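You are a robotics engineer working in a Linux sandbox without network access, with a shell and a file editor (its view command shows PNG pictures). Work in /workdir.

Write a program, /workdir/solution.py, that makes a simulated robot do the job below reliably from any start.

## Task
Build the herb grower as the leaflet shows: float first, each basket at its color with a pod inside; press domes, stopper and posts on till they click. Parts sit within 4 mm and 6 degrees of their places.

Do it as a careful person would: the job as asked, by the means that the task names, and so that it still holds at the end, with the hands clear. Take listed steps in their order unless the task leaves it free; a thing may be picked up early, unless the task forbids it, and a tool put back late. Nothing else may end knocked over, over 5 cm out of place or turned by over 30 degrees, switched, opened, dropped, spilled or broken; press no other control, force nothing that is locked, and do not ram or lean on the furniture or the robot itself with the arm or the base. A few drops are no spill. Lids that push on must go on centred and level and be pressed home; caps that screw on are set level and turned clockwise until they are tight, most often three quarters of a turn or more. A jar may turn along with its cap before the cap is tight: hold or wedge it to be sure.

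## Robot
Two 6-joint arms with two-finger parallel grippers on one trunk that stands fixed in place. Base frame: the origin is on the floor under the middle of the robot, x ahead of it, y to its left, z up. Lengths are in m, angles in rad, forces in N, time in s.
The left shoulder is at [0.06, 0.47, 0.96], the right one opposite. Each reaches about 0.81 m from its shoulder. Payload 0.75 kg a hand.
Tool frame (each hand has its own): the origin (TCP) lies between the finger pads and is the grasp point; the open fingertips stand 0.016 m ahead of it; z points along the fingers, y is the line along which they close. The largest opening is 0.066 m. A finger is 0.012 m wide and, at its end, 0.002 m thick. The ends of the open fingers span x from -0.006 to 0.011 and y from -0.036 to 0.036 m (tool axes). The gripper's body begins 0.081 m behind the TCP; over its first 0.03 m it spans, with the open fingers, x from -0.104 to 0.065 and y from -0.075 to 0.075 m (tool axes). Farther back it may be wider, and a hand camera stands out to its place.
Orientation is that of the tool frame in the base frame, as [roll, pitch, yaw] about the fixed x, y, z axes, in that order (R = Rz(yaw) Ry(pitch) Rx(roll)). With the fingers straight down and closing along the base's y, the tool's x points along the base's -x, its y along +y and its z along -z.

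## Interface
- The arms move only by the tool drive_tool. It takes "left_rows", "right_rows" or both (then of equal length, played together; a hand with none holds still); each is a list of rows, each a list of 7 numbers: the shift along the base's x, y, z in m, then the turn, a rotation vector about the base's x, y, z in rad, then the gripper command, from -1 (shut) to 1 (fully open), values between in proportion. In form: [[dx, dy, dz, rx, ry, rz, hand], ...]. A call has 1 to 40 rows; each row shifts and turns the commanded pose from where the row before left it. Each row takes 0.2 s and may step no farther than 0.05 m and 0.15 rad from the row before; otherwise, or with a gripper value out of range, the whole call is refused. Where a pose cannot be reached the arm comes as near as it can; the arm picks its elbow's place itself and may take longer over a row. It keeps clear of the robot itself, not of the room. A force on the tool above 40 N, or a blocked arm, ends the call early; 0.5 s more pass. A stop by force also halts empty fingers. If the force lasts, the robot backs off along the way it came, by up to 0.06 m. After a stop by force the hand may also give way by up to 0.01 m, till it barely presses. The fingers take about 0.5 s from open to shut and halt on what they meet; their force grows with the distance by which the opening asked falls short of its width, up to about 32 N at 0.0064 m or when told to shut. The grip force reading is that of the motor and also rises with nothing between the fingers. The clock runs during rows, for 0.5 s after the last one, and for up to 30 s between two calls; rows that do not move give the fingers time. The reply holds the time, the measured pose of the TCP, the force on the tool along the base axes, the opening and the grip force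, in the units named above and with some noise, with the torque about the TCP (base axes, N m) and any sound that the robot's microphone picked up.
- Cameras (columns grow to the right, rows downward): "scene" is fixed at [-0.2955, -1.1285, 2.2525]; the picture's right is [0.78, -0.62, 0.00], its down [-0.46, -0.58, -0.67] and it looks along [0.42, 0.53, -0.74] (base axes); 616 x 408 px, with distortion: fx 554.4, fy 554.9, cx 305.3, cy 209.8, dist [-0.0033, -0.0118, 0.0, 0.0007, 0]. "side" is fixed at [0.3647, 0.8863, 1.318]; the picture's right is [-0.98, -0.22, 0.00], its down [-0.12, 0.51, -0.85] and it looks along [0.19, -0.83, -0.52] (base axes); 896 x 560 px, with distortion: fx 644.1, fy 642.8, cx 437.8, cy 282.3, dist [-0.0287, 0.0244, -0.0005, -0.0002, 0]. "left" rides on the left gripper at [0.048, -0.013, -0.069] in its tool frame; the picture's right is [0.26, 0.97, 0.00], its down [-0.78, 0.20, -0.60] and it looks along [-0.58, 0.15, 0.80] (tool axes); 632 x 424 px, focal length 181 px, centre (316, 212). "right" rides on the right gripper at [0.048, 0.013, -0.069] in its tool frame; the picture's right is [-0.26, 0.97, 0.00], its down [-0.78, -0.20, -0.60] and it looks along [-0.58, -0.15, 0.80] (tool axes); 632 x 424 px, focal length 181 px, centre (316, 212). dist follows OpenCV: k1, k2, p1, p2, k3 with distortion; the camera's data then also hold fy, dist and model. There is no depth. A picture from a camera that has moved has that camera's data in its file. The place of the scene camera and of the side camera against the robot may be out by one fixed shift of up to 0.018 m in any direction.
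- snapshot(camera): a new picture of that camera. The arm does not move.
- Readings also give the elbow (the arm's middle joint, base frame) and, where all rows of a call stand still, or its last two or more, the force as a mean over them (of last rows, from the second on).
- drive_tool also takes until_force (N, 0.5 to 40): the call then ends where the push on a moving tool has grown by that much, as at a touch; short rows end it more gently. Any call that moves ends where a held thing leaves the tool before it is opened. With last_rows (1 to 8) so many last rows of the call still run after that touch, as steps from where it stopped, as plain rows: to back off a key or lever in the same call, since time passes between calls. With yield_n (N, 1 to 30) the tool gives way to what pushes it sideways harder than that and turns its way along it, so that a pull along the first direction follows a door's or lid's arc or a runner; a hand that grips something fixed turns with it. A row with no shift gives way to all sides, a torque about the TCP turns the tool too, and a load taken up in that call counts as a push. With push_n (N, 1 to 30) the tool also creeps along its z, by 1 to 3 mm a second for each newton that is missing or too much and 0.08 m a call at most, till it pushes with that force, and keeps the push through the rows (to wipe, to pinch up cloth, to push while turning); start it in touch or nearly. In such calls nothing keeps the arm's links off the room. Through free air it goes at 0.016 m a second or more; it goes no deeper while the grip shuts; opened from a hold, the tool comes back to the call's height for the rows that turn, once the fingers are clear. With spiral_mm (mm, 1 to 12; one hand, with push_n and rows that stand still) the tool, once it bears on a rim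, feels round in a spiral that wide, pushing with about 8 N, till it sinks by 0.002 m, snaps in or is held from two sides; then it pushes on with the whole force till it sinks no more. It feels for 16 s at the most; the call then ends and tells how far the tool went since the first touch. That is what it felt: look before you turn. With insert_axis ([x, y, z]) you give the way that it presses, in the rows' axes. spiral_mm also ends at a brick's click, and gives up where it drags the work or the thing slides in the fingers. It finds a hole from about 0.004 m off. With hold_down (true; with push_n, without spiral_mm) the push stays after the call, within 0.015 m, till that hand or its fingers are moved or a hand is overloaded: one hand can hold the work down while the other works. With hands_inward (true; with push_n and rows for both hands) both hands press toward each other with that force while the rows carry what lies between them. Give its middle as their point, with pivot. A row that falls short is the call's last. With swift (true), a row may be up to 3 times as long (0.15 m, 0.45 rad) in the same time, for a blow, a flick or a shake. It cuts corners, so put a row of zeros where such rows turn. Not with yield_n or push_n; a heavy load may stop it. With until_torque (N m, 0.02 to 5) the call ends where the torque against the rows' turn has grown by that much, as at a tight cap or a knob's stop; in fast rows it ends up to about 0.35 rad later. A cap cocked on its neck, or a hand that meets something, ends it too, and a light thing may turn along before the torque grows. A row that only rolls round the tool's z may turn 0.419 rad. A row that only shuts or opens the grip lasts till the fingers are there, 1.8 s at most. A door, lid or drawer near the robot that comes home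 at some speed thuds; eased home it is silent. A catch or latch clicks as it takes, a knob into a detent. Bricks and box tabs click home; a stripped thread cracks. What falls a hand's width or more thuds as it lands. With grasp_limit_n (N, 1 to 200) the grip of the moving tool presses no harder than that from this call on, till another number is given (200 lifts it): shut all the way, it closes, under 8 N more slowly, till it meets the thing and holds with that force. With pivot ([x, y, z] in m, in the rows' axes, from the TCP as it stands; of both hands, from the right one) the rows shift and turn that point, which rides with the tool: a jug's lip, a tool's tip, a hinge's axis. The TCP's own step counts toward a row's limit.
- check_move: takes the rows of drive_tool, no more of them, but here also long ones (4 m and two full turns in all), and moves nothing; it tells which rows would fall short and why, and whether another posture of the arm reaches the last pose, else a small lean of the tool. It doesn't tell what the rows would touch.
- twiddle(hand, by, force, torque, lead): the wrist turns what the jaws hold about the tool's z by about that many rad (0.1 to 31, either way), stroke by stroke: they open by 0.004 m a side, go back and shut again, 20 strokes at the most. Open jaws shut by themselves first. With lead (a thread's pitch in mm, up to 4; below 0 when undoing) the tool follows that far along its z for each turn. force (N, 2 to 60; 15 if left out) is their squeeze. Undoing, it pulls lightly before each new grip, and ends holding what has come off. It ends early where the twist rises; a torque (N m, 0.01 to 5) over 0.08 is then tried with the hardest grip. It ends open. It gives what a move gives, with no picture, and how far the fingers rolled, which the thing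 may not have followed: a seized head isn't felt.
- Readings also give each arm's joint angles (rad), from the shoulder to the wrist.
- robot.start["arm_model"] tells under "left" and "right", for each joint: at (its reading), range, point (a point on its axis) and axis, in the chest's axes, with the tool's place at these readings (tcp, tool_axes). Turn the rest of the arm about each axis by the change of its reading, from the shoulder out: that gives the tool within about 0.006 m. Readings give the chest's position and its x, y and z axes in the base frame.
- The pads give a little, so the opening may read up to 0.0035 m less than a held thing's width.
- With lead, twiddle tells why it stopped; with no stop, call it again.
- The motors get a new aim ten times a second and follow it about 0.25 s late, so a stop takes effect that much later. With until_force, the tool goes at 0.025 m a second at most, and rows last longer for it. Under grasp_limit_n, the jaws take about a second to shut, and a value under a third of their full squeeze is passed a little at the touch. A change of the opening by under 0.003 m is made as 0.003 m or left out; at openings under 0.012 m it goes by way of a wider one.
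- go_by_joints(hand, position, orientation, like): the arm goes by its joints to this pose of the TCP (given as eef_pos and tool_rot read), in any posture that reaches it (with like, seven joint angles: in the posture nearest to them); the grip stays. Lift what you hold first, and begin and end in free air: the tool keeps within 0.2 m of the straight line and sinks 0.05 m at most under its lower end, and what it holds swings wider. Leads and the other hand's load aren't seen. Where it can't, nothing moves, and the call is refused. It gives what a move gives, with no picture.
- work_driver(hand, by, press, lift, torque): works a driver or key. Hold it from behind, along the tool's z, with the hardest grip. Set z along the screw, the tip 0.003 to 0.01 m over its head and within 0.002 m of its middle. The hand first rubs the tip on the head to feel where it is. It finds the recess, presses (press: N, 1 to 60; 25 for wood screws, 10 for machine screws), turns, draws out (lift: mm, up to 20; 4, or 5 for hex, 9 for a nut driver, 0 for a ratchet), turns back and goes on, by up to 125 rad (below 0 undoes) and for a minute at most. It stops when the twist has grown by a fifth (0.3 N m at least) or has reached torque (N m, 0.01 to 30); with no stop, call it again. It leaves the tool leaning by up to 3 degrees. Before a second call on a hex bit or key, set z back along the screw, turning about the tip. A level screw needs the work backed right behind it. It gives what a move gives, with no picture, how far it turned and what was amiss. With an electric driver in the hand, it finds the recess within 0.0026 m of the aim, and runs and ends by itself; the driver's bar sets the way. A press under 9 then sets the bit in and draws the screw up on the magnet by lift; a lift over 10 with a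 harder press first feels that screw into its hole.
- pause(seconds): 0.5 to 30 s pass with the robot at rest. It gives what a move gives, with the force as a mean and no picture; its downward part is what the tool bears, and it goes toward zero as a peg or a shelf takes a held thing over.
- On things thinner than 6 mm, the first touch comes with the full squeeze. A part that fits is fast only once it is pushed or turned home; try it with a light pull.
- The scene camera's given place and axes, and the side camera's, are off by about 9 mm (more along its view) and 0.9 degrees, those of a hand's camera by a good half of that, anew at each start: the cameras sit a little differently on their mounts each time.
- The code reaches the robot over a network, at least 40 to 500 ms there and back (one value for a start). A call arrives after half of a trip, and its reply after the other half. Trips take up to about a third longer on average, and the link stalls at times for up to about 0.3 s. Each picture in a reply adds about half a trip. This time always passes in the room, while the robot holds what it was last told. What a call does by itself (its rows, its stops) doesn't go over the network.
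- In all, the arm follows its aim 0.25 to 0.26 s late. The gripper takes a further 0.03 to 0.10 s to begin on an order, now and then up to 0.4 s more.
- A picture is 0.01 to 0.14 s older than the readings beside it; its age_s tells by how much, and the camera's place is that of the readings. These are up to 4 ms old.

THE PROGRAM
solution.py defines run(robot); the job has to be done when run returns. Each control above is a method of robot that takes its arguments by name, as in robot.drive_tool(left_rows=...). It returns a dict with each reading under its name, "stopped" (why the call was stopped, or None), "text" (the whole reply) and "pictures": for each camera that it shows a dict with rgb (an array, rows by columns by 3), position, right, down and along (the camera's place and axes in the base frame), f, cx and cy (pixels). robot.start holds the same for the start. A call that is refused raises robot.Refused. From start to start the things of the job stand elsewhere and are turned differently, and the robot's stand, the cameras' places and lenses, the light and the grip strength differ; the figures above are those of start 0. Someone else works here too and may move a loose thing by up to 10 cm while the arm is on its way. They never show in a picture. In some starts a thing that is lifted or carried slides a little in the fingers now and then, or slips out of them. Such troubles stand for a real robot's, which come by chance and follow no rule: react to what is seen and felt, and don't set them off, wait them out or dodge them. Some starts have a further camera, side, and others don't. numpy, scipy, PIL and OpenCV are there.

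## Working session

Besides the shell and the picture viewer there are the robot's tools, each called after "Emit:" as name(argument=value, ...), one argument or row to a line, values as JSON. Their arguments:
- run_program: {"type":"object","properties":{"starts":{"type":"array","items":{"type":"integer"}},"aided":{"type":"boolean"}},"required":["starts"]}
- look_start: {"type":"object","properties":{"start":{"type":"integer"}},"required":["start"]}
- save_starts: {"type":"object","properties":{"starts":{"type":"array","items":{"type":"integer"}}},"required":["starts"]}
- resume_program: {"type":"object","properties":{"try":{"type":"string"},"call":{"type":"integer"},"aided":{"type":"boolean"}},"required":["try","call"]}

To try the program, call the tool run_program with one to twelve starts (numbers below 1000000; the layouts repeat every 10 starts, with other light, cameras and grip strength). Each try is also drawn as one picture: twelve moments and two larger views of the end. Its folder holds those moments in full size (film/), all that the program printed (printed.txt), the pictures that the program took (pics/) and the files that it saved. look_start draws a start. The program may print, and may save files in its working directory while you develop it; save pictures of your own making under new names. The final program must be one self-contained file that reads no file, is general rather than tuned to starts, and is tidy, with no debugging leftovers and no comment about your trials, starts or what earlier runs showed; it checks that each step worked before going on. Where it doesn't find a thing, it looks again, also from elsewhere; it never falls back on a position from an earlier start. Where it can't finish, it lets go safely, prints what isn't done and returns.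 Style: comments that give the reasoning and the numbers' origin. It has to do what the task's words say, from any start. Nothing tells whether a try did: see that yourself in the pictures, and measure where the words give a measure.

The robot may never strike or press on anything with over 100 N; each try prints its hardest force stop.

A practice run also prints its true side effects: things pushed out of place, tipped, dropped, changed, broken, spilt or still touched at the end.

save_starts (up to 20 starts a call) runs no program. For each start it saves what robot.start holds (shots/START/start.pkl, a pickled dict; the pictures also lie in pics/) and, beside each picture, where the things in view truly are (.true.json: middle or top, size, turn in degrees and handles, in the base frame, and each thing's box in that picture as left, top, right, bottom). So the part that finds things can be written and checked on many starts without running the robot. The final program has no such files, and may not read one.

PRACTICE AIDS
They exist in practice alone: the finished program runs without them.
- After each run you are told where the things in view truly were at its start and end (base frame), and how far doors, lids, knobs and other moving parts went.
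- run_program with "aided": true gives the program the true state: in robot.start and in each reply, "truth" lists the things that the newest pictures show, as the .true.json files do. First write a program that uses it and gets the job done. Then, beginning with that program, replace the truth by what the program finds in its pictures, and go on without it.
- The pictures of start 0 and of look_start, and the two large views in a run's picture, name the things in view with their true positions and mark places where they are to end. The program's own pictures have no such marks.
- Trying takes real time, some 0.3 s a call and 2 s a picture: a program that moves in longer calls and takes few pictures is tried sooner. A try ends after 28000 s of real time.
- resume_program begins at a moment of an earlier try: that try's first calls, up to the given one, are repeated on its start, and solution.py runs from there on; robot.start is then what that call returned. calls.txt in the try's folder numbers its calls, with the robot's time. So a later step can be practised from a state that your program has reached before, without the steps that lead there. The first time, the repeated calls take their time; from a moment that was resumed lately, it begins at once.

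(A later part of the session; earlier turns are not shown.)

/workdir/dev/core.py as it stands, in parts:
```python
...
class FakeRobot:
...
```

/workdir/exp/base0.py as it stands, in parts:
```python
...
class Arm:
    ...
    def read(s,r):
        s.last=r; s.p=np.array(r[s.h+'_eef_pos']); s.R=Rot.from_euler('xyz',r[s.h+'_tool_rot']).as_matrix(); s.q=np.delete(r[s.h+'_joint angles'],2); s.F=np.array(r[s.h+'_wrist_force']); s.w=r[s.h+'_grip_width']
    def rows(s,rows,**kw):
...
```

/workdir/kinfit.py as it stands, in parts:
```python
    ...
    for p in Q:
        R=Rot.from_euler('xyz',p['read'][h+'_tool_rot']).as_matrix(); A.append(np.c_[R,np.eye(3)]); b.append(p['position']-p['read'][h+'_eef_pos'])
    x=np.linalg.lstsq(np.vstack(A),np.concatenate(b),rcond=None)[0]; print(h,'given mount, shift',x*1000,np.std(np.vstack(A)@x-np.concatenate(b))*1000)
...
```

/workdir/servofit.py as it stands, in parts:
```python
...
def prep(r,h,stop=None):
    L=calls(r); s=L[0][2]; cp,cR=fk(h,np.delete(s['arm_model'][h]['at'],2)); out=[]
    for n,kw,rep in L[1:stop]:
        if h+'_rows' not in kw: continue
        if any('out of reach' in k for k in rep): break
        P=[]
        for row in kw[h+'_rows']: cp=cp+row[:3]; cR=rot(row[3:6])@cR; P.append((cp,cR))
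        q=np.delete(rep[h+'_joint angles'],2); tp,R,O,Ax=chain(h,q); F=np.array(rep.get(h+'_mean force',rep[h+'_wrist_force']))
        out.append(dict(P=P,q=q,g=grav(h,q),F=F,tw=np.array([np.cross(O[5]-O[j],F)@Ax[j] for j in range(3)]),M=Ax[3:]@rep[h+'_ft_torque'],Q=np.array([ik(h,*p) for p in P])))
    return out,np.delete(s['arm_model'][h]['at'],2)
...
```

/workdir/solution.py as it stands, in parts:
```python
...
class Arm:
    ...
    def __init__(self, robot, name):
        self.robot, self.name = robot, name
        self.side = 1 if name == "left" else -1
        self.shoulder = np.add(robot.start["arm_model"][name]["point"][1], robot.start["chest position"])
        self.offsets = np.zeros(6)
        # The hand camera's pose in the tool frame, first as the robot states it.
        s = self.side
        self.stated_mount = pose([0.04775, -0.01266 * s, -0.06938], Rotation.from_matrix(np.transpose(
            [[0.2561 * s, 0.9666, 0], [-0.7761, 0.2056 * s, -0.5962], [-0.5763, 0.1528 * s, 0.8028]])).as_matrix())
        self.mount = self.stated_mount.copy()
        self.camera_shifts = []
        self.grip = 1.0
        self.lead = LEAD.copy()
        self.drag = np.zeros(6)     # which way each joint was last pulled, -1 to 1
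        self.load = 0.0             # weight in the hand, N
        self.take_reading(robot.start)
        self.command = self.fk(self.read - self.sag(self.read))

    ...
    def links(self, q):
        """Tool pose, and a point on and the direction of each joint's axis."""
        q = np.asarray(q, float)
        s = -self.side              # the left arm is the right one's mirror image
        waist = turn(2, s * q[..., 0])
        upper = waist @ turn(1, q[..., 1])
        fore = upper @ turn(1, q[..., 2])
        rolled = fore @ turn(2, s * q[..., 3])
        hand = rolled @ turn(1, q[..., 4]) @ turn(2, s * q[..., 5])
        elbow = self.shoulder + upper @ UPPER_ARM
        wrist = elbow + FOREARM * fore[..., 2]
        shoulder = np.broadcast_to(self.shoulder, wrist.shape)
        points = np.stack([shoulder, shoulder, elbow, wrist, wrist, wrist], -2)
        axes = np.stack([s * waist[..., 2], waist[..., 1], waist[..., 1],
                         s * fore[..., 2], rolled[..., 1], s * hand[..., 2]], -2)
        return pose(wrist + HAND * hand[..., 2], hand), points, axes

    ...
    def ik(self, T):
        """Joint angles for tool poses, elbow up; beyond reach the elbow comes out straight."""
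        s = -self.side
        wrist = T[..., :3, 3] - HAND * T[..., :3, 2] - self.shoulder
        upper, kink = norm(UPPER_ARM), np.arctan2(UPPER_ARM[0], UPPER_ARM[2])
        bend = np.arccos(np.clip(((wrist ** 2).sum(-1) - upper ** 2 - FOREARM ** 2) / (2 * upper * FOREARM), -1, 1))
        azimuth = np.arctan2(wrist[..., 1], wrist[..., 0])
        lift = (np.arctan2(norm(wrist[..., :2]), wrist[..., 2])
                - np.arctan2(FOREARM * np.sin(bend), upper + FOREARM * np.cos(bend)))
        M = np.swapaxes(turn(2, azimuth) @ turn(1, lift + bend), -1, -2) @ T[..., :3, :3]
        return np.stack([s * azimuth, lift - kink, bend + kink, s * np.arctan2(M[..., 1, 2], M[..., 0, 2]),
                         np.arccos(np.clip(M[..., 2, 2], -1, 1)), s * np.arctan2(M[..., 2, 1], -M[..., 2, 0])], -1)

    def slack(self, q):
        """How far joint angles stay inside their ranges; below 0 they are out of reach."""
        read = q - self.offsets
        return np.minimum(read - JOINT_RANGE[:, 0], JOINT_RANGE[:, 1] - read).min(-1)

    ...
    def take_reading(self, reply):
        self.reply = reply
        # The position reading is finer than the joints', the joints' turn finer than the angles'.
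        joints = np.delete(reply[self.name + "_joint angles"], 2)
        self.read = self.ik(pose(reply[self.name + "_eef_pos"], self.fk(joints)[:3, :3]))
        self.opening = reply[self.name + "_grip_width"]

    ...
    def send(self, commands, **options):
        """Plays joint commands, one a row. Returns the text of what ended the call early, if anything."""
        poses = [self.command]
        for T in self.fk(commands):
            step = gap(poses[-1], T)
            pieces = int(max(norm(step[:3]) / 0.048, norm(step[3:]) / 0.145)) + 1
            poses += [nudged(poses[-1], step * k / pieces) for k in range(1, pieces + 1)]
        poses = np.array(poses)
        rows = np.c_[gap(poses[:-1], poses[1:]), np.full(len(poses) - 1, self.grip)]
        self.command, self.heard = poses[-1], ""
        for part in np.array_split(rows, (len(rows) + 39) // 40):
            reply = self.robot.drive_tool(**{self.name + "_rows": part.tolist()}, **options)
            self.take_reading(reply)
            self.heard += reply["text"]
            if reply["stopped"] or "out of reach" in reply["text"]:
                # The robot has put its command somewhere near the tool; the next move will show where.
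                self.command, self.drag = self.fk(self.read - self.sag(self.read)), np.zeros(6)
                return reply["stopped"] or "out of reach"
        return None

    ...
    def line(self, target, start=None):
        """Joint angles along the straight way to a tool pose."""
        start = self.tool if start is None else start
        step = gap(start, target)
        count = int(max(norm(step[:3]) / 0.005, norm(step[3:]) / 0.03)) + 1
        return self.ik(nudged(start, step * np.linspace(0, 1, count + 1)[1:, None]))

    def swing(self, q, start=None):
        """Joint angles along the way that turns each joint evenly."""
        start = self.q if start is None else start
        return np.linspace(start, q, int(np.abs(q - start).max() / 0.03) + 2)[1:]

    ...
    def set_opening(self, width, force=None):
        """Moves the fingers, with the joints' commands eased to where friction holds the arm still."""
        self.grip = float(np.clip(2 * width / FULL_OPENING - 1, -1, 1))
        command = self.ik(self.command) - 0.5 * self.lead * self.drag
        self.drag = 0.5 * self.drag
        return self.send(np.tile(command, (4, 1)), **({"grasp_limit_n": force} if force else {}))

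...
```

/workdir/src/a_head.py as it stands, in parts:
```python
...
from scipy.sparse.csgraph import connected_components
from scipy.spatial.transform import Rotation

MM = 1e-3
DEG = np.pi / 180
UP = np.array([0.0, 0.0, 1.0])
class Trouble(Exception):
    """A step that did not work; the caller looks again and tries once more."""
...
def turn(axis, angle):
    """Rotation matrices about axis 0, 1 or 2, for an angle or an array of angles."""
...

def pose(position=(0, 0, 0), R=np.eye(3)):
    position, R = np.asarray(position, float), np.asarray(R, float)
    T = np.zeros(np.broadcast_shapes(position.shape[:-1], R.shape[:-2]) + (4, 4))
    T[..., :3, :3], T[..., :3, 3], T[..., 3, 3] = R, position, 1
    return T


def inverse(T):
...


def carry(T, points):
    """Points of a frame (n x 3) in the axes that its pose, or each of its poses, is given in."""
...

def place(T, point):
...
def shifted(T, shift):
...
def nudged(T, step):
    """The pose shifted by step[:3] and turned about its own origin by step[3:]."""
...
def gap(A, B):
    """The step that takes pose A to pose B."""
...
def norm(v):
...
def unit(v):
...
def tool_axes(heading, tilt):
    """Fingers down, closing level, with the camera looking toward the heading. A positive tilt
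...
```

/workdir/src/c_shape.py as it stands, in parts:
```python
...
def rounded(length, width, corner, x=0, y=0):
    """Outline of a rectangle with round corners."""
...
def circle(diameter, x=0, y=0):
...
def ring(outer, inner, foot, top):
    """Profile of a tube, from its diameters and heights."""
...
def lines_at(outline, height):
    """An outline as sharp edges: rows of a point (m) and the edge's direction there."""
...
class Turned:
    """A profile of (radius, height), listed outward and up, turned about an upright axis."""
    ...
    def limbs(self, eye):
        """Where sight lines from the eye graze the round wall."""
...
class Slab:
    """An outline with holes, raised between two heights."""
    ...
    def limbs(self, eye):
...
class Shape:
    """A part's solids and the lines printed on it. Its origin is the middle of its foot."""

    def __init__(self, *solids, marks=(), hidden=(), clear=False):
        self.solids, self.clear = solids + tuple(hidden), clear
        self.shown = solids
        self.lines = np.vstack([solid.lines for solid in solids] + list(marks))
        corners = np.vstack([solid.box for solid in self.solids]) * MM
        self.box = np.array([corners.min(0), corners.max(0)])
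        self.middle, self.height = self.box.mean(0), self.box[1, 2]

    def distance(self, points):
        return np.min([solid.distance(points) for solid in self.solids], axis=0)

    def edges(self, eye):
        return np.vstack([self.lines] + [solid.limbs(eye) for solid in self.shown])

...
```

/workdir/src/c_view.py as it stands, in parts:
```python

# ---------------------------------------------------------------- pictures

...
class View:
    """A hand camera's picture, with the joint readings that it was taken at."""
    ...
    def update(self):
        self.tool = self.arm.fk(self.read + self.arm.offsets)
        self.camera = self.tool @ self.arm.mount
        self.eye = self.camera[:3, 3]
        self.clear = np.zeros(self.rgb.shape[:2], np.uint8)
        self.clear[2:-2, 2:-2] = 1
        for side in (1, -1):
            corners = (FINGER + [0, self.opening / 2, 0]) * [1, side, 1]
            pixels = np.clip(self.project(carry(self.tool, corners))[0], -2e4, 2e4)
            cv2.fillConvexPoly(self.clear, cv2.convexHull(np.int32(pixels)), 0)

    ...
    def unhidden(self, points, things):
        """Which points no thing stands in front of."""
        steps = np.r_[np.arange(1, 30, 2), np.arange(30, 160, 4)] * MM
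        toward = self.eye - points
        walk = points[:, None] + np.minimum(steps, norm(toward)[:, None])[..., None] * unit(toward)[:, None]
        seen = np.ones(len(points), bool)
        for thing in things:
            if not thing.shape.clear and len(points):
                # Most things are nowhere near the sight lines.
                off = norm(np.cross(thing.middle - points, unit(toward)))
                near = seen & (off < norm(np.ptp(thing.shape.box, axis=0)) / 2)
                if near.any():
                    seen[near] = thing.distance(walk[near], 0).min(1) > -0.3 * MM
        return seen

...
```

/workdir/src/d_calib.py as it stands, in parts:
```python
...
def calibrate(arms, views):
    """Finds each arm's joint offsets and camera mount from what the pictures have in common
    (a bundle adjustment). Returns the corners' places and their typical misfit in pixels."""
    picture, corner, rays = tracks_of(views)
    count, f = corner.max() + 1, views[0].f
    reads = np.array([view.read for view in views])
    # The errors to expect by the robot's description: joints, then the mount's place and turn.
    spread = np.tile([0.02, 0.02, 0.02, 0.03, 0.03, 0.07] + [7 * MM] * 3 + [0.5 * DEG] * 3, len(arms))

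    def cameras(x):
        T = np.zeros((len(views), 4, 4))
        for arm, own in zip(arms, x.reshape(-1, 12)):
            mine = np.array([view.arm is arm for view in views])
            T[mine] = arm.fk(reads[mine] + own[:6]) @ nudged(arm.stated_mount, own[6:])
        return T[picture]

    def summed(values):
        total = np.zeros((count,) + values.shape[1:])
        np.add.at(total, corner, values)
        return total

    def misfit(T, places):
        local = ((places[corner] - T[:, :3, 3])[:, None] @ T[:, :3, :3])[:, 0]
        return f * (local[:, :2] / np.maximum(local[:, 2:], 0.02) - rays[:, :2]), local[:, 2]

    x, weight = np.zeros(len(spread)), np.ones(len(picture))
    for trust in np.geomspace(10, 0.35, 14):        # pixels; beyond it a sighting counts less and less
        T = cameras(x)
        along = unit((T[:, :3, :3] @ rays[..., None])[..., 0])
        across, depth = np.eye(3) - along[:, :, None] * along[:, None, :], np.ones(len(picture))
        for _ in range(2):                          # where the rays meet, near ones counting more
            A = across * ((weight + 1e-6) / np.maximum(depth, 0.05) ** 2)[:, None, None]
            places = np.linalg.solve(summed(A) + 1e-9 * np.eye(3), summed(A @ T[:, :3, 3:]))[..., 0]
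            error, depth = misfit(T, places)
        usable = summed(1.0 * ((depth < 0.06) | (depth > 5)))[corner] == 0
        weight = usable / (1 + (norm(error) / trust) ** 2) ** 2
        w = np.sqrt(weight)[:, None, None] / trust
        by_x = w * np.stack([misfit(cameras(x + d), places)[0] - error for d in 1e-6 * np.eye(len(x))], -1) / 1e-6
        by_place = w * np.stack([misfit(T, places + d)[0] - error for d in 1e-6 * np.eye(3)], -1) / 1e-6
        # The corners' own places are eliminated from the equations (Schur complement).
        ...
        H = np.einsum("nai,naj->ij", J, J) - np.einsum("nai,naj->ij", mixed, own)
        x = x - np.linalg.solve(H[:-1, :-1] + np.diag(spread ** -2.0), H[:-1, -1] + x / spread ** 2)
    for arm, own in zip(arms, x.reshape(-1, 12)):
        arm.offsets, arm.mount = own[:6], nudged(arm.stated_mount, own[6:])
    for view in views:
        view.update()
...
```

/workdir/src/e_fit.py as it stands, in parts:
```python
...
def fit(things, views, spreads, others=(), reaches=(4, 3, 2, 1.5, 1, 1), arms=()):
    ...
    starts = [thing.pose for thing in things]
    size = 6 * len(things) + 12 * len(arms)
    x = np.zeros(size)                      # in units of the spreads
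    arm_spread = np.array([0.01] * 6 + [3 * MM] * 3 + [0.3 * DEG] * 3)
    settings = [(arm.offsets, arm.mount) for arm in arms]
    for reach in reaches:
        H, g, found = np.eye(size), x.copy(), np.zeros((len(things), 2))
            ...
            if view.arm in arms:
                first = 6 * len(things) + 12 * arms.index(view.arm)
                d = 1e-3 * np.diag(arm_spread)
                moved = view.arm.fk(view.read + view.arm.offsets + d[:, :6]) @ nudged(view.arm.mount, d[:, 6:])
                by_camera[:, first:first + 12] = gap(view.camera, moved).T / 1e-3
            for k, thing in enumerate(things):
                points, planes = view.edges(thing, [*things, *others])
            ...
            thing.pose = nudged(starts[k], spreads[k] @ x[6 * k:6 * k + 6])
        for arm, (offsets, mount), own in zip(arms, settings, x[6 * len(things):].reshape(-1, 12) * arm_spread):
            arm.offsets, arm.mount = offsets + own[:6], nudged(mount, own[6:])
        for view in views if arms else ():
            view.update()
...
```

```bash
cd /workdir && cat > src/b_arm.py <<'EOF'


# ---------------------------------------------------------------- the arms

# Link lengths as in robot.start["arm_model"]: upper arm (with its sideways kink), forearm, hand.
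UPPER_ARM = np.array([0.0595, 0.0, 0.300])
FOREARM, HAND = 0.300, 0.1997
# The model's joint ranges less a margin. The elbow stays bent and the wrist kinked, because a
# straight one turns a millimetre of command into a large swing of the joints.
JOINT_RANGE = np.array([[-2.0, 2.0], [-1.7, 1.17], [0.50, 2.9], [-1.5, 1.5], [0.25, 2.12], [-2.97, 2.97]])
# The joints are position servos with dry friction. Their stiffness is in N m/rad; the rest is from
# moving them to and fro in free air: the lead (rad) by which a command must run ahead before a joint
# follows, and how that lead and the joint's sag grow with each N m of the arm's own weight.
STIFFNESS = np.array([43.0, 200.0, 230.0, 10.4, 37.0, 10.4])
LEAD = np.array([2.6, 4.3, 7.7, 2.2, 2.8, 3.0]) * 1e-3
LEAD_PER_TORQUE = np.array([0, 1.25, 0, 0, 0, 0]) * 1e-3
SAG_PER_TORQUE = np.array([0, 2.6, 2.0, 7.0, 5.0, 0]) * 1e-3
FULL_OPENING = 0.066


class Arm:
    """One arm. All poses and joint angles that pass in and out of this class are the true ones,
    that is the readings corrected by the calibration."""

    def __init__(self, robot, name):
        self.robot, self.name = robot, name
        self.side = s = 1 if name == "left" else -1
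        self.stated_shoulder = np.add(robot.start["arm_model"][name]["point"][1], robot.start["chest position"])
        self.stated_mount = pose([0.04775, -0.01266 * s, -0.06938], Rotation.from_matrix(np.transpose(
            [[0.2561 * s, 0.9666, 0], [-0.7761, 0.2056 * s, -0.5962], [-0.5763, 0.1528 * s, 0.8028]])).as_matrix())
        # What the calibration finds, and how large it may be by the robot's description: six joint
        # offsets, the shift and turn of the camera on the hand, the shift of the shoulder.
        self.errors = np.zeros(15)
        self.doubt = np.diag([0.015] * 3 + [0.04, 0.03, 0.07] + [7 * MM] * 3 + [0.5 * DEG] * 3 + [2.5 * MM] * 3)
        self.camera_shifts = []
        self.grip = 1.0
        self.held, self.hold = None, None       # the thing in the hand, and its pose in the tool frame
        self.take_reading(robot.start)
        self.lose_command()

    # -- kinematics

    @property
    def shoulder(self):
        return self.stated_shoulder + self.errors[12:]

    def links(self, q):
        """Tool pose, and a point on and the direction of each joint's axis."""
        q = np.asarray(q, float)
        s = -self.side              # the left arm is the right one's mirror image
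        waist = turn(2, s * q[..., 0])
        upper = waist @ turn(1, q[..., 1])
        fore = upper @ turn(1, q[..., 2])
        rolled = fore @ turn(2, s * q[..., 3])
        hand = rolled @ turn(1, q[..., 4]) @ turn(2, s * q[..., 5])
        elbow = self.shoulder + upper @ UPPER_ARM
        wrist = elbow + FOREARM * fore[..., 2]
        shoulder = np.broadcast_to(self.shoulder, wrist.shape)
        points = np.stack([shoulder, shoulder, elbow, wrist, wrist, wrist], -2)
        axes = np.stack([s * waist[..., 2], waist[..., 1], waist[..., 1],
                         s * fore[..., 2], rolled[..., 1], s * hand[..., 2]], -2)
        return pose(wrist + HAND * hand[..., 2], hand), points, axes

    def fk(self, q):
        return self.links(q)[0]

    def ik(self, T):
        """Joint angles for tool poses, elbow up; beyond reach the elbow comes out straight."""
        s = -self.side
        wrist = T[..., :3, 3] - HAND * T[..., :3, 2] - self.shoulder
        upper, kink = norm(UPPER_ARM), np.arctan2(UPPER_ARM[0], UPPER_ARM[2])
        bend = np.arccos(np.clip(((wrist ** 2).sum(-1) - upper ** 2 - FOREARM ** 2) / (2 * upper * FOREARM), -1, 1))
        azimuth = np.arctan2(wrist[..., 1], wrist[..., 0])
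        lift = (np.arctan2(norm(wrist[..., :2]), wrist[..., 2])
                - np.arctan2(FOREARM * np.sin(bend), upper + FOREARM * np.cos(bend)))
        M = np.swapaxes(turn(2, azimuth) @ turn(1, lift + bend), -1, -2) @ T[..., :3, :3]
        return np.stack([s * azimuth, lift - kink, bend + kink, s * np.arctan2(M[..., 1, 2], M[..., 0, 2]),
                         np.arccos(np.clip(M[..., 2, 2], -1, 1)), s * np.arctan2(M[..., 2, 1], -M[..., 2, 0])], -1)

    def slack(self, q):
        """How far joint angles stay inside their ranges; below 0 they are out of reach."""
        read = q - self.errors[:6]
        return np.minimum(read - JOINT_RANGE[:, 0], JOINT_RANGE[:, 1] - read).min(-1)

    def camera_at(self, read, errors):
        """The hand camera's pose at these joint readings if the arm had these errors."""
        T = self.fk(read + errors[..., :6]) @ nudged(self.stated_mount, errors[..., 6:12])
        return shifted(T, errors[..., 12:] - self.errors[12:])

    def give(self, q, force, at=(0, 0, 0)):
        """How far the joints yield to a force on a point of the tool frame."""
        T, points, axes = self.links(q)
        return (np.cross(place(T, at)[..., None, :] - points, force) * axes).sum(-1) / STIFFNESS

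    def rest(self, q):
        """How far beyond its command each joint comes to rest, and by how much more or less through friction."""
        T, points, axes = self.links(q)
        elbow, wrist = points[..., 2, :], points[..., 3, :]
        torque = 0
        for joint, middle, weight in ((1, (self.shoulder + elbow) / 2, 7.8), (2, (elbow + wrist) / 2, 7.8),
                                      (5, place(T, [0, 0, -0.11]), 8.8)):
            moment = (np.cross(middle[..., None, :] - points, -weight * UP) * axes).sum(-1)
            torque = torque + moment * (np.arange(6) <= joint)
        load = self.give(q, -self.held.shape.weight * UP) if self.held else 0
        return SAG_PER_TORQUE * torque + load, LEAD + LEAD_PER_TORQUE * np.abs(torque)

    # -- readings

    def take_reading(self, reply):
        self.reply = reply
        # The position reading is finer than the joints', the joints' turn finer than the angles'.
        joints = np.delete(reply[self.name + "_joint angles"], 2)
        self.read = self.ik(pose(reply[self.name + "_eef_pos"] + self.errors[12:], self.fk(joints)[:3, :3]))
        self.opening = reply[self.name + "_grip_width"]
        if self.held:
            self.held.pose = self.tool @ self.hold

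    @property
    def q(self):
        return self.read + self.errors[:6]

    @property
    def tool(self):
        return self.fk(self.q)

    @property
    def tcp(self):
        return self.tool[:3, 3]

    def look(self):
        picture = self.robot.snapshot(camera=self.name)["pictures"][self.name]
        axes = Rotation.from_matrix(np.transpose([picture["right"], picture["down"], picture["along"]])).as_matrix()
        stated = pose(picture["position"], axes) @ inverse(self.stated_mount)
        # The camera's stated place is the freshest reading there is, but for a fixed shift.
        self.camera_shifts.append(stated[:3, 3] - self.reply[self.name + "_eef_pos"])
        return View(self, picture, self.ik(shifted(stated, self.errors[12:] - np.median(self.camera_shifts, 0))))

    # -- commands

    def lose_command(self):
        """Rows count from the robot's last command, which it does not tell. At first and after a
        stop it is only known to be near the tool; the next moves show where."""
        self.command = self.read - self.rest(self.read)[0]
        self.command_variance = 20.0            # in units of one move's own scatter, squared
        self.drag = np.zeros(6)                 # which way each joint was last pulled, -1 to 1

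    def send(self, commands, **options):
        """Plays joint commands, one a row. Returns the text of what ended the call early, if anything."""
        poses = [self.fk(self.command)]
        for T in self.fk(commands):
            last = poses[-1]
            step = gap(last, T)
            pieces = int(max(norm(step[:3]) / 0.048, norm(step[3:]) / 0.145)) + 1
            poses += [nudged(last, step * k / pieces) for k in range(1, pieces + 1)]
        poses = np.array(poses)
        rows = np.c_[gap(poses[:-1], poses[1:]), np.full(len(poses) - 1, self.grip)]
        self.command, self.heard = commands[-1], ""
        for part in np.array_split(rows, (len(rows) + 39) // 40):
            reply = self.robot.drive_tool(**{self.name + "_rows": part.tolist()}, **options)
            self.take_reading(reply)
            self.heard += reply["text"]
            if reply["stopped"] or "out of reach" in reply["text"]:
                self.lose_command()
                return reply["stopped"] or "out of reach"
        return None

    def paced(self, start, path, pace):
        """A path cut into rows of pace metres, easing in and out."""
        path = np.vstack([start, path])
        steps = gap(self.fk(path[:-1]), self.fk(path[1:]))
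        length = np.r_[0, np.cumsum(np.maximum(norm(steps[:, :3]), 0.33 * norm(steps[:, 3:])) + 1e-9)]
        marks = [0.0]
        while marks[-1] < length[-1]:
            done = marks[-1]
            marks.append(done + min(pace, 5 * MM + 1.2 * done, 2 * MM + 0.55 * (length[-1] - done)))
        return np.transpose([np.interp(marks[1:], length, angles) for angles in path.T])

    def follow(self, *paths, pace=0.03, free=True, push=0):
        """Runs along paths of joint angles, each joint's command leading by its friction. In free air
        the place where the arm comes to rest corrects the idea of where the command lies. push adds
        to the last commands, to press."""
        rows = self.q[None]
        for path in paths:
            rows = np.vstack([rows, self.paced(rows[-1], path, pace)])
        rows = rows - self.errors[:6]
        # A joint turns round only for more than 1 mrad, which is about the noise of its reading.
        drags, turning = [], rows[0]
        for row in rows[1:]:
            moved = (np.abs(row - turning) > 1e-3) | ((row - turning) * self.drag > 0) & (np.abs(self.drag) == 1)
            self.drag = np.where(moved, np.sign(row - turning), self.drag)
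            turning = np.where(moved, row, turning)
            drags.append(self.drag)
        sag, lead = self.rest(rows[1:])
        commands = rows[1:] - sag + lead * np.array(drags) + push * np.linspace(0, 1, len(rows))[1:, None]
        start = self.read
        stop = self.send(np.vstack([commands, commands[-1]]))
        if free and not stop:
            # Only a joint that did move tells where its command is; one that stuck only bounds it.
            miss = self.read - rows[-1]
            slid = ((self.read - start) * self.drag > 1.5e-3) | (miss * self.drag < 0)
            beyond = miss - np.clip(miss, lead[-1] * (self.drag - 1), lead[-1] * (self.drag + 1))
            gain = self.command_variance / (self.command_variance + 1)
            self.command = self.command + gain * np.where(slid, miss, beyond)
            self.command_variance = gain + 0.04
        return stop

    def line(self, target, start=None):
        """Joint angles along the straight way to a tool pose."""
        start = self.tool if start is None else start
        step = gap(start, target)
        count = int(max(norm(step[:3]) / 0.005, norm(step[3:]) / 0.03)) + 1
        return self.ik(nudged(start, step * np.linspace(0, 1, count + 1)[1:, None]))

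    def swing(self, q, start=None):
        """Joint angles along the way that turns each joint evenly."""
        start = self.q if start is None else start
        return np.linspace(start, q, int(np.abs(q - start).max() / 0.025) + 2)[1:]

    def settle(self, target, within=1.0 * MM, tries=3):
        """Corrects the last millimetres to a pose in free air. Each move scatters by 0.7 mm."""
        for _ in range(tries):
            miss = gap(self.tool, target)
            if norm(miss[:2]) < within and abs(miss[2]) < 2 * within and norm(miss[3:]) < 12 * within:
                break
            self.follow(self.line(target), pace=0.008)

    def set_opening(self, width, force=None):
        """Moves the fingers, with the joints' commands eased to where friction holds the arm still."""
        self.grip = float(np.clip(2 * width / FULL_OPENING - 1, -1, 1))
        self.drag = np.zeros(6)
        still = self.read - self.rest(self.read)[0]
        return self.send(np.tile(still, (4, 1)), **({"grasp_limit_n": force} if force else {}))
EOF
python - <<'EOF'
s=open('src/c_view.py').read()
s=s.replace('''        self.tool = self.arm.fk(self.read + self.arm.offsets)
        self.camera = self.tool @ self.arm.mount
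''','''        self.tool = self.arm.fk(self.read + self.arm.errors[:6])
        self.camera = self.arm.camera_at(self.read, self.arm.errors)
''')
open('src/c_view.py','w').write(s)
s=open('src/c_shape.py').read()
s=s.replace('''marks=(), hidden=(), clear=False):
        self.solids, self.clear = solids + tuple(hidden), clear''','''marks=(), hidden=(), clear=False, weight=0.1):
        self.solids, self.clear, self.weight = solids + tuple(hidden), clear, weight''')
open('src/c_shape.py','w').write(s)
s=open('src/d_calib.py').read()
s=s.replace('''    # The errors to expect by the robot's description: joints, then the mount's place and turn.
    spread = np.tile([0.02, 0.02, 0.02, 0.03, 0.03, 0.07] + [7 * MM] * 3 + [0.5 * DEG] * 3, len(arms))

    def cameras(x):
        T = np.zeros((len(views), 4, 4))
        for arm, own in zip(arms, x.reshape(-1, 12)):
            mine = np.array([view.arm is arm for view in views])
            T[mine] = arm.fk(reads[mine] + own[:6]) @ nudged(arm.stated_mount, own[6:])
''','''
    def cameras(x):
        T = np.zeros((len(views), 4, 4))
        for arm, own in zip(arms, x.reshape(-1, 15)):
            mine = np.array([view.arm is arm for view in views])
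            T[mine] = arm.camera_at(reads[mine], arm.errors + arm.doubt @ own)
''')
s=s.replace("x, weight = np.zeros(len(spread)), np.ones(len(picture))","x, weight = np.zeros(15 * len(arms)), np.ones(len(picture))")
s=s.replace("for d in 1e-6 * np.eye(len(x))], -1) / 1e-6","for d in 1e-4 * np.eye(len(x))], -1) / 1e-4")
s=s.replace('''        x = x - np.linalg.solve(H[:-1, :-1] + np.diag(spread ** -2.0), H[:-1, -1] + x / spread ** 2)
    for arm, own in zip(arms, x.reshape(-1, 12)):
        arm.offsets, arm.mount = own[:6], nudged(arm.stated_mount, own[6:])
''','''        x = x - np.linalg.solve(H[:-1, :-1] + np.eye(len(x)), H[:-1, -1] + x)
    # A quarter of the formal certainty is kept, since sightings share their errors.
    left = np.linalg.inv(H[:-1, :-1] / 4 + np.eye(len(x)))
    for k, arm in enumerate(arms):
        own = slice(15 * k, 15 * k + 15)
        arm.errors, arm.doubt = arm.errors + arm.doubt @ x[own], arm.doubt @ np.linalg.cholesky(left[own, own])
''')
s=s.replace('''Finds each arm's joint offsets and camera mount from''','''Finds each arm's errors from''')
open('src/d_calib.py','w').write(s)
s=open('src/e_fit.py').read()
s=s.replace('''12 * len(arms)
    x = np.zeros(size)                      # in units of the spreads
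    arm_spread = np.array([0.01] * 6 + [3 * MM] * 3 + [0.3 * DEG] * 3)
    settings = [(arm.offsets, arm.mount) for arm in arms]
''','''15 * len(arms)
    x = np.zeros(size)                      # in units of the spreads
    errors = [arm.errors for arm in arms]
''')
s=s.replace('''                first = 6 * len(things) + 12 * arms.index(view.arm)
                d = 1e-3 * np.diag(arm_spread)
                moved = view.arm.fk(view.read + view.arm.offsets + d[:, :6]) @ nudged(view.arm.mount, d[:, 6:])
                by_camera[:, first:first + 12] = gap(view.camera, moved).T / 1e-3
''','''                first = 6 * len(things) + 15 * arms.index(view.arm)
                moved = view.arm.camera_at(view.read, view.arm.errors + 1e-3 * view.arm.doubt.T)
                by_camera[:, first:first + 15] = gap(view.camera, moved).T / 1e-3
''')
s=s.replace('''        for arm, (offsets, mount), own in zip(arms, settings, x[6 * len(things):].reshape(-1, 12) * arm_spread):
            arm.offsets, arm.mount = offsets + own[:6], nudged(mount, own[6:])
''','''        for arm, before, own in zip(arms, errors, x[6 * len(things):].reshape(-1, 15)):
            arm.errors = before + arm.doubt @ own
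''')
open('src/e_fit.py','w').write(s)
EOF
cat > src/c_parts.py <<'EOF'


# The kit and its two trays, as measured in close pictures. Weights are in N.
EAR_X, EAR_TOP, RIM, FLOOR = 141, 38, 64, 5
STEM_HOLE, FILL_HOLE = (103, 22), (103, -22)
BASKET_HOLES = [(x, 8) for x in (-100, -48, 4, 56)]
LABELS = [(x, -34) for x, _ in BASKET_HOLES]
RACK_HOLES = [(x, -92) for x in (-114, -38, 38, 114)]
SOCKETS = [(-50, -105), (50, -105)]
TROUGH = Shape(Slab(0, RIM, rounded(260, 110, 11), rounded(249, 99, 6)),
               Turned(ring(35.5, 30, FLOOR, 38), *STEM_HOLE),
               *[Turned(ring(26, 10, 0, EAR_TOP), x) for x in (-EAR_X, EAR_X)],
               hidden=[Slab(0, FLOOR, rounded(258, 108, 11))])
DECK = Shape(Slab(0, 6, rounded(260, 110, 11), circle(10.5, *STEM_HOLE), circle(23, *FILL_HOLE),
                  *[circle(34, *hole) for hole in BASKET_HOLES]),
             marks=[lines_at(rounded(45.5, 25.5, 0.1, *label), 6) for label in LABELS], weight=1.2)
LAMP = Shape(Slab(0, 12, rounded(310, 40, 11), circle(9.6, -EAR_X), circle(9.6, EAR_X)), weight=1.2)
BASKET = Shape(Turned([(0, 0), (11, 0), (15.3, 42), (21.5, 42), (21.5, 45), (17.4, 45), (17.4, 56.5), (14.3, 56.5),
                       (13.3, 42), (9, 2), (0, 2)]))
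POD = Shape(Turned([(0, 0), (8.5, 0), (12.4, 45), (0, 45)]), marks=[lines_at(circle(6), 45.5)])
DOME = Shape(Turned([(0, 0), (20.1, 0)] + [(20.1 * np.cos(a), 12.5 + 20 * np.sin(a)) for a in np.arange(0, 90, 10) * DEG]
                    + [(0, 32.5)]), clear=True)
FLOAT = Shape(Turned([(0, 0), (13.5, 0), (13.5, 18.5), (3.7, 18.5), (3.7, 82), (0, 82)]))
STOPPER = Shape(Turned([(0, 0), (11.5, 0), (11.5, 7.5), (14.8, 7.5), (14.8, 20), (0, 20)]))
POST = Shape(Turned([(0, 0), (4.8, 0), (4.8, 17), (7.4, 17), (7.4, 157), (4.4, 157), (4.4, 171.5), (2.4, 173.5), (0, 173.5)]),
             weight=0.5)
SMALL_TRAY = Shape(Slab(0, 8, rounded(330, 250, 14)),
                   Slab(50, 54, rounded(310, 52, 0.1, 0, -92), *[circle(34, *hole) for hole in RACK_HOLES]),
                   *[Turned(ring(32, 21, 8, 22), x, -22) for x, _ in RACK_HOLES],
                   hidden=[Slab(8, 50, rounded(6, 52, 0.1, x, -92)) for x in (-152, 152)])
LARGE_TRAY = Shape(Slab(0, 8, rounded(330, 250, 14)), *[Turned(ring(23, 11, 8, 25.5), *socket) for socket in SOCKETS],
                   hidden=[Slab(8, 21, rounded(8, 180, 0.1, x, 20)) for x in (-107, 107)])
EOF
cat > src/f_room.py <<'EOF'


# ---------------------------------------------------------------- moving among things

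TABLE = 0.74                # the worktop's nominal height; it is measured again after the survey
HEADINGS = np.arange(-180, 180, 15) * DEG


def hand_spheres(opening, side):
    """The hand as spheres in the tool frame (rows of x, y, z and radius), from its outline in pictures."""
    rows = []
    for z in (15, 12, 8, 3, -3, -10, -19, -30, -44, -61):
        radius = np.interp(z, (-72, -40, 16), (12, 9.5, 1))
        back, front = np.interp(z, (-40, 16), (-27, -4.5)), np.interp(z, (-40, 16), (28, 6.5))
        rows += [(x, y * (opening / MM / 2 + radius), z, radius)
                 for x in np.linspace(back + radius, front - radius, 3) for y in (1, -1)]
    rows += [(x, y, -85, 14) for x in (-10, 13) for y in range(-63, 64, 21)]            # the fingers' rail
    rows += [(52, -13 * side, -80, 18), (35, -13 * side, -100, 20)]                     # camera
    rows += [(x, y, -115, 24) for x in (-102, -80, -50) for y in (-8, 8)]               # bracket
    rows += [(-15, 0, z, 32) for z in (-120, -150, -180, -205)]                         # motor and wrist
    return np.array(rows) * MM


class Room:
    """What stands on the table, and the ways round it."""

    def __init__(self):
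        self.table = TABLE
        self.things = []
        self.clutter = None     # corners seen on whatever else is there, such as the leaflet

    def distance(self, points, without=(), table=True):
        """Distances from points to the nearest thing, good up to 5 cm."""
        flat = points.reshape(-1, 3)
        distance = flat[:, 2] - self.table if table else np.ones(len(flat))
        for thing in self.things:
            if thing not in without:
                near = norm(flat - thing.middle) < thing.shape.radius + 0.05
                if near.any():
                    distance[near] = np.minimum(distance[near], thing.distance(flat[near], 0.05))
        if self.clutter:
            distance = np.minimum(distance, self.clutter.query(flat, distance_upper_bound=0.08)[0] - 0.02)
        return distance.reshape(points.shape[:-1])

    def clearance(self, arm, q, opening, without=(), loaded=False, table=True):
        """The least distance of the arm, and if loaded of what it holds, from all else."""
        T, joints, _ = arm.links(q)
        spheres = hand_spheres(opening, arm.side)
        if loaded and arm.held:
            spheres = np.vstack([spheres, np.c_[carry(arm.hold, arm.held.shape.skin), 0 * arm.held.shape.skin[:, 0]]])
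        share = np.linspace(0, 1, 6)[:, None]
        forearm = joints[..., 2:3, :] * share + joints[..., 3:4, :] * (1 - share)
        points = np.concatenate([carry(T, spheres[:, :3]), forearm], -2)
        return (self.distance(points, [*without, arm.held], table) - np.r_[spheres[:, 3], [0.035] * 6]).min(-1)

    def way(self, arm, goal, opening):
        """Paths from where the arm is to joint angles: the shortest that keeps 15 mm from everything.
        Where it must, the hand rises, and draws in toward the shoulder to be able to."""
        def raised(q, height, inward):
            T = arm.fk(q)
            home = unit((arm.shoulder - T[:3, 3]) * [1, 1, 0])
            options = arm.ik(shifted(T, max(0, height - T[2, 3]) * UP + home * (inward + np.arange(0, 0.2, 0.01))[:, None]))
            return options[np.argmax(arm.slack(options) > 0)]

        ends = self.clearance(arm, np.array([arm.q, goal]), opening, loaded=True)
        best, best_score = None, -np.inf
        for inward, height in itertools.product((0, 0.06, 0.14), self.table + np.arange(0, 0.38, 0.04)):
            up, down = raised(arm.q, height, inward), raised(goal, height, inward)
            paths = [arm.line(arm.fk(up)), arm.swing(down, up), arm.line(arm.fk(goal), arm.fk(down))]
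            q = np.vstack(paths)
            if arm.slack(q).min() < min(0, arm.slack(arm.q)) - 0.03 or np.abs(np.diff(q, axis=0)).max() > 0.2:
                continue
            # Near its ends a way need not be freer than they are.
            tcp = arm.fk(q)[:, :3, 3]
            wanted = np.minimum(15 * MM, (ends - 1.5 * MM + 0.2 * norm(tcp[:, None] - tcp[[0, -1]])).min(1))
            spare = min(0, (self.clearance(arm, q, opening, loaded=True) - wanted).min())
            score = 100 * spare - norm(np.diff(tcp, axis=0)).sum()
            if score > best_score:
                best, best_score, best_spare = [path for path in paths if len(path) > 1] or paths[-1:], score, spare
            if spare == 0:
                break
        if best is None or best_spare < -6 * MM:
            raise Trouble(f"there is no free way for the {arm.name} arm")
        return best

    def travel(self, arm, target):
        paths = self.way(arm, arm.ik(target), arm.opening)
        stop = arm.follow(*paths, pace=0.03 if arm.held else 0.045)
        if stop:
            raise Trouble(f"the {arm.name} arm was stopped on its way ({stop})")

    def lookouts(self, arm, point, distance):
        """Tool poses that show a point in the clear top of the picture from about a distance."""
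        heading, tilt, far = (a.ravel() for a in np.meshgrid(HEADINGS, np.arange(-15, 50, 15) * DEG, distance * np.array([1, 1.3])))
        R = tool_axes(heading, tilt)
        sight = R @ arm.stated_mount[:3, :3] @ unit(np.array([0, -0.62, 1]))
        T = pose(point - far[:, None] * sight - R @ arm.stated_mount[:3, 3], R)
        keep = arm.slack(arm.ik(T)) > 0.03
        keep[keep] = self.clearance(arm, arm.ik(T[keep]), arm.opening, loaded=True) > 0.025
        return T[keep], sight[keep], far[keep]

    def look_at(self, arm, point, distance=0.2, earlier=()):
        """A picture of a point, from a side that the earlier pictures did not show."""
        T, sight, far = self.lookouts(arm, point, distance)
        if not len(T):
            raise Trouble(f"the {arm.name} hand cannot look there")
        score = -0.12 * np.abs(arm.ik(T) - arm.q).max(-1) - 3 * far - 0.3 * norm(sight[:, :2])
        if earlier:
            score += np.min([norm(sight - unit(point - view.eye)) + 0.15 * norm(T[:, :3, 0] - view.tool[:3, 0])
                             for view in earlier], axis=0)
        self.travel(arm, T[score.argmax()])
        return arm.look()
EOF
python - <<'EOF'
s=open('/workdir/src/c_shape.py').read()
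s=s.replace('''        self.middle, self.height = self.box.mean(0), self.box[1, 2]
''','''        self.middle, self.height = self.box.mean(0), self.box[1, 2]
        self.radius = norm(self.box[1] - self.middle)
        # Points all over it, some 8 mm apart, to tell what it would touch.
        points = np.vstack([self.lines[:, :3]] + [solid.limbs(np.array([*eye, 0]))[:, :3]
                                                   for solid in solids for eye in ((1, 0), (0, 1))])
        self.skin = points[np.unique(np.round(points / (8 * MM)), axis=0, return_index=True)[1]]
''')
open('/workdir/src/c_shape.py','w').write(s)
s=open('/workdir/src/c_view.py').read()
s=s.replace("off < norm(np.ptp(thing.shape.box, axis=0)) / 2","off < thing.shape.radius")
open('/workdir/src/c_view.py','w').write(s)
s=open('/workdir/src/a_head.py').read()
s=s.replace("from scipy.spatial.transform","from scipy.spatial import cKDTree\nfrom scipy.spatial.transform")
open('/workdir/src/a_head.py','w').write(s)
EOF
cat > dev/sv.py <<'EOF'
from core import *
exec(load('a_head','b_arm','c_shape','c_parts','c_view','f_room'))
np.set_printoptions(precision=2,suppress=True,linewidth=200)
R=FakeRobot(pickle.load(open('/workdir/shots/0/start.pkl','rb')))
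S={'left':[(0.52,0.44,0,10,0),(0.52,0.47,-60,5,0),(0.56,0.45,-115,15,0),(0.56,0.40,-160,-15,0),(0.58,0.40,65,15,0),(0.62,0.36,-20,30,0),(0.53,0.20,-80,25,0),(0.52,0.12,-35,25,0),(0.46,0.14,35,10,0),(0.48,0.24,-130,10,0)],
'right':[(0.50,-0.30,0,10,0),(0.55,-0.30,75,15,0),(0.52,-0.26,130,5,0),(0.55,-0.32,170,-20,0),(0.66,-0.30,20,35,0),(0.52,-0.28,-50,10,0),(0.54,-0.14,40,25,0),(0.45,-0.12,-15,15,0),(0.46,-0.10,105,15,0),(0.50,0.04,55,40,0)]}
for h in S:
    a=Arm(R,h)
    for x,y,hd,t,_ in S[h]:
        Rm=tool_axes(hd*DEG,t*DEG); sight=Rm@a.stated_mount[:3,:3]@unit(np.array([0,-.62,1])); e=Rm@a.stated_mount[:3,3]; z=1.0 if h=='left' else 0.97
        far=(z+e[2]-.76)/-sight[2]; T=pose(np.array([x,y,.76])-far*sight-e,Rm); q=a.ik(T); print(h,T[:3,3],hd,t,round(far,2),q,a.slack(q).round(2))
print(len(hand_spheres(.03,1)),[len(s.skin) for s in (TROUGH,DECK,LAMP,BASKET,POD,DOME,POST,FLOAT)])
EOF
cd dev; python sv.py
```

```text
left [0.5  0.45 1.  ] 0 10 0.31 [ 0.06  0.17  1.56 -0.01  1.23  0.06] 0.89
left [0.53 0.47 1.  ] -60 5 0.31 [-0.04  0.35  1.3   0.08  1.45 -1.09] 0.67
left [0.58 0.48 1.  ] -115 15 0.31 [-0.11  0.79  0.57  0.24  1.91 -2.05] 0.07
left [0.48 0.37 1.  ] -160 -15 0.32 [ 0.32  0.13  1.63 -0.17  1.18 -2.42] 0.55
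left [0.56 0.37 1.  ] 65 15 0.31 [ 0.31  0.51  1.06 -0.26  1.54  1.45] 0.56
left [0.51 0.4  1.  ] -20 30 0.34 [ 0.09  0.05  1.81  0.18  0.79 -0.36] 0.54
left [0.52 0.29 1.  ] -80 25 0.33 [ 0.22  0.35  1.35  0.42  1.28 -1.27] 0.82
left [0.45 0.18 1.  ] -35 25 0.33 [ 0.65  0.18  1.6  -0.02  0.92  0.05] 0.67
left [0.44 0.13 1.  ] 35 10 0.31 [ 0.79  0.52  1.03 -0.17  1.56  1.4 ] 0.53
left [0.5  0.25 1.  ] -130 10 0.31 [ 0.4   0.51  1.05  0.17  1.63 -1.87] 0.49
right [ 0.49 -0.31  0.97] 0 10 0.28 [ 0.39  0.26  1.54 -0.07  1.18  0.42] 0.91
right [ 0.55 -0.33  0.97] 75 15 0.28 [ 0.19  0.46  1.25  0.24  1.33 -1.17] 0.71
right [ 0.52 -0.25  0.97] 130 5 0.28 [ 0.41  0.58  1.02  0.08  1.57 -1.86] 0.52
right [ 0.45 -0.3   0.97] 170 -20 0.3 [ 0.52  0.1   1.79 -0.26  0.99 -2.33] 0.64
right [ 0.55 -0.35  0.97] 20 35 0.31 [ 0.22  0.18  1.77  0.14  0.59 -0.22] 0.34
right [ 0.51 -0.28  0.97] -50 10 0.28 [ 0.48  0.44  1.26 -0.17  1.4   1.38] 0.72
right [ 0.49 -0.19  0.97] 40 25 0.29 [ 0.55  0.28  1.57  0.08  0.87 -0.18] 0.62
right [ 0.42 -0.12  0.97] -15 15 0.28 [ 0.87  0.44  1.28 -0.24  1.32  1.18] 0.73
right [ 0.47 -0.13  0.97] 105 15 0.28 [ 0.6   0.6   1.01  0.25  1.45 -1.25] 0.51
right [ 0.42 -0.08  0.97] 55 40 0.33 [ 0.78  0.22  1.75  0.25  0.49 -0.36] 0.24
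86 [374, 328, 180, 104, 45, 45, 101, 45]
```

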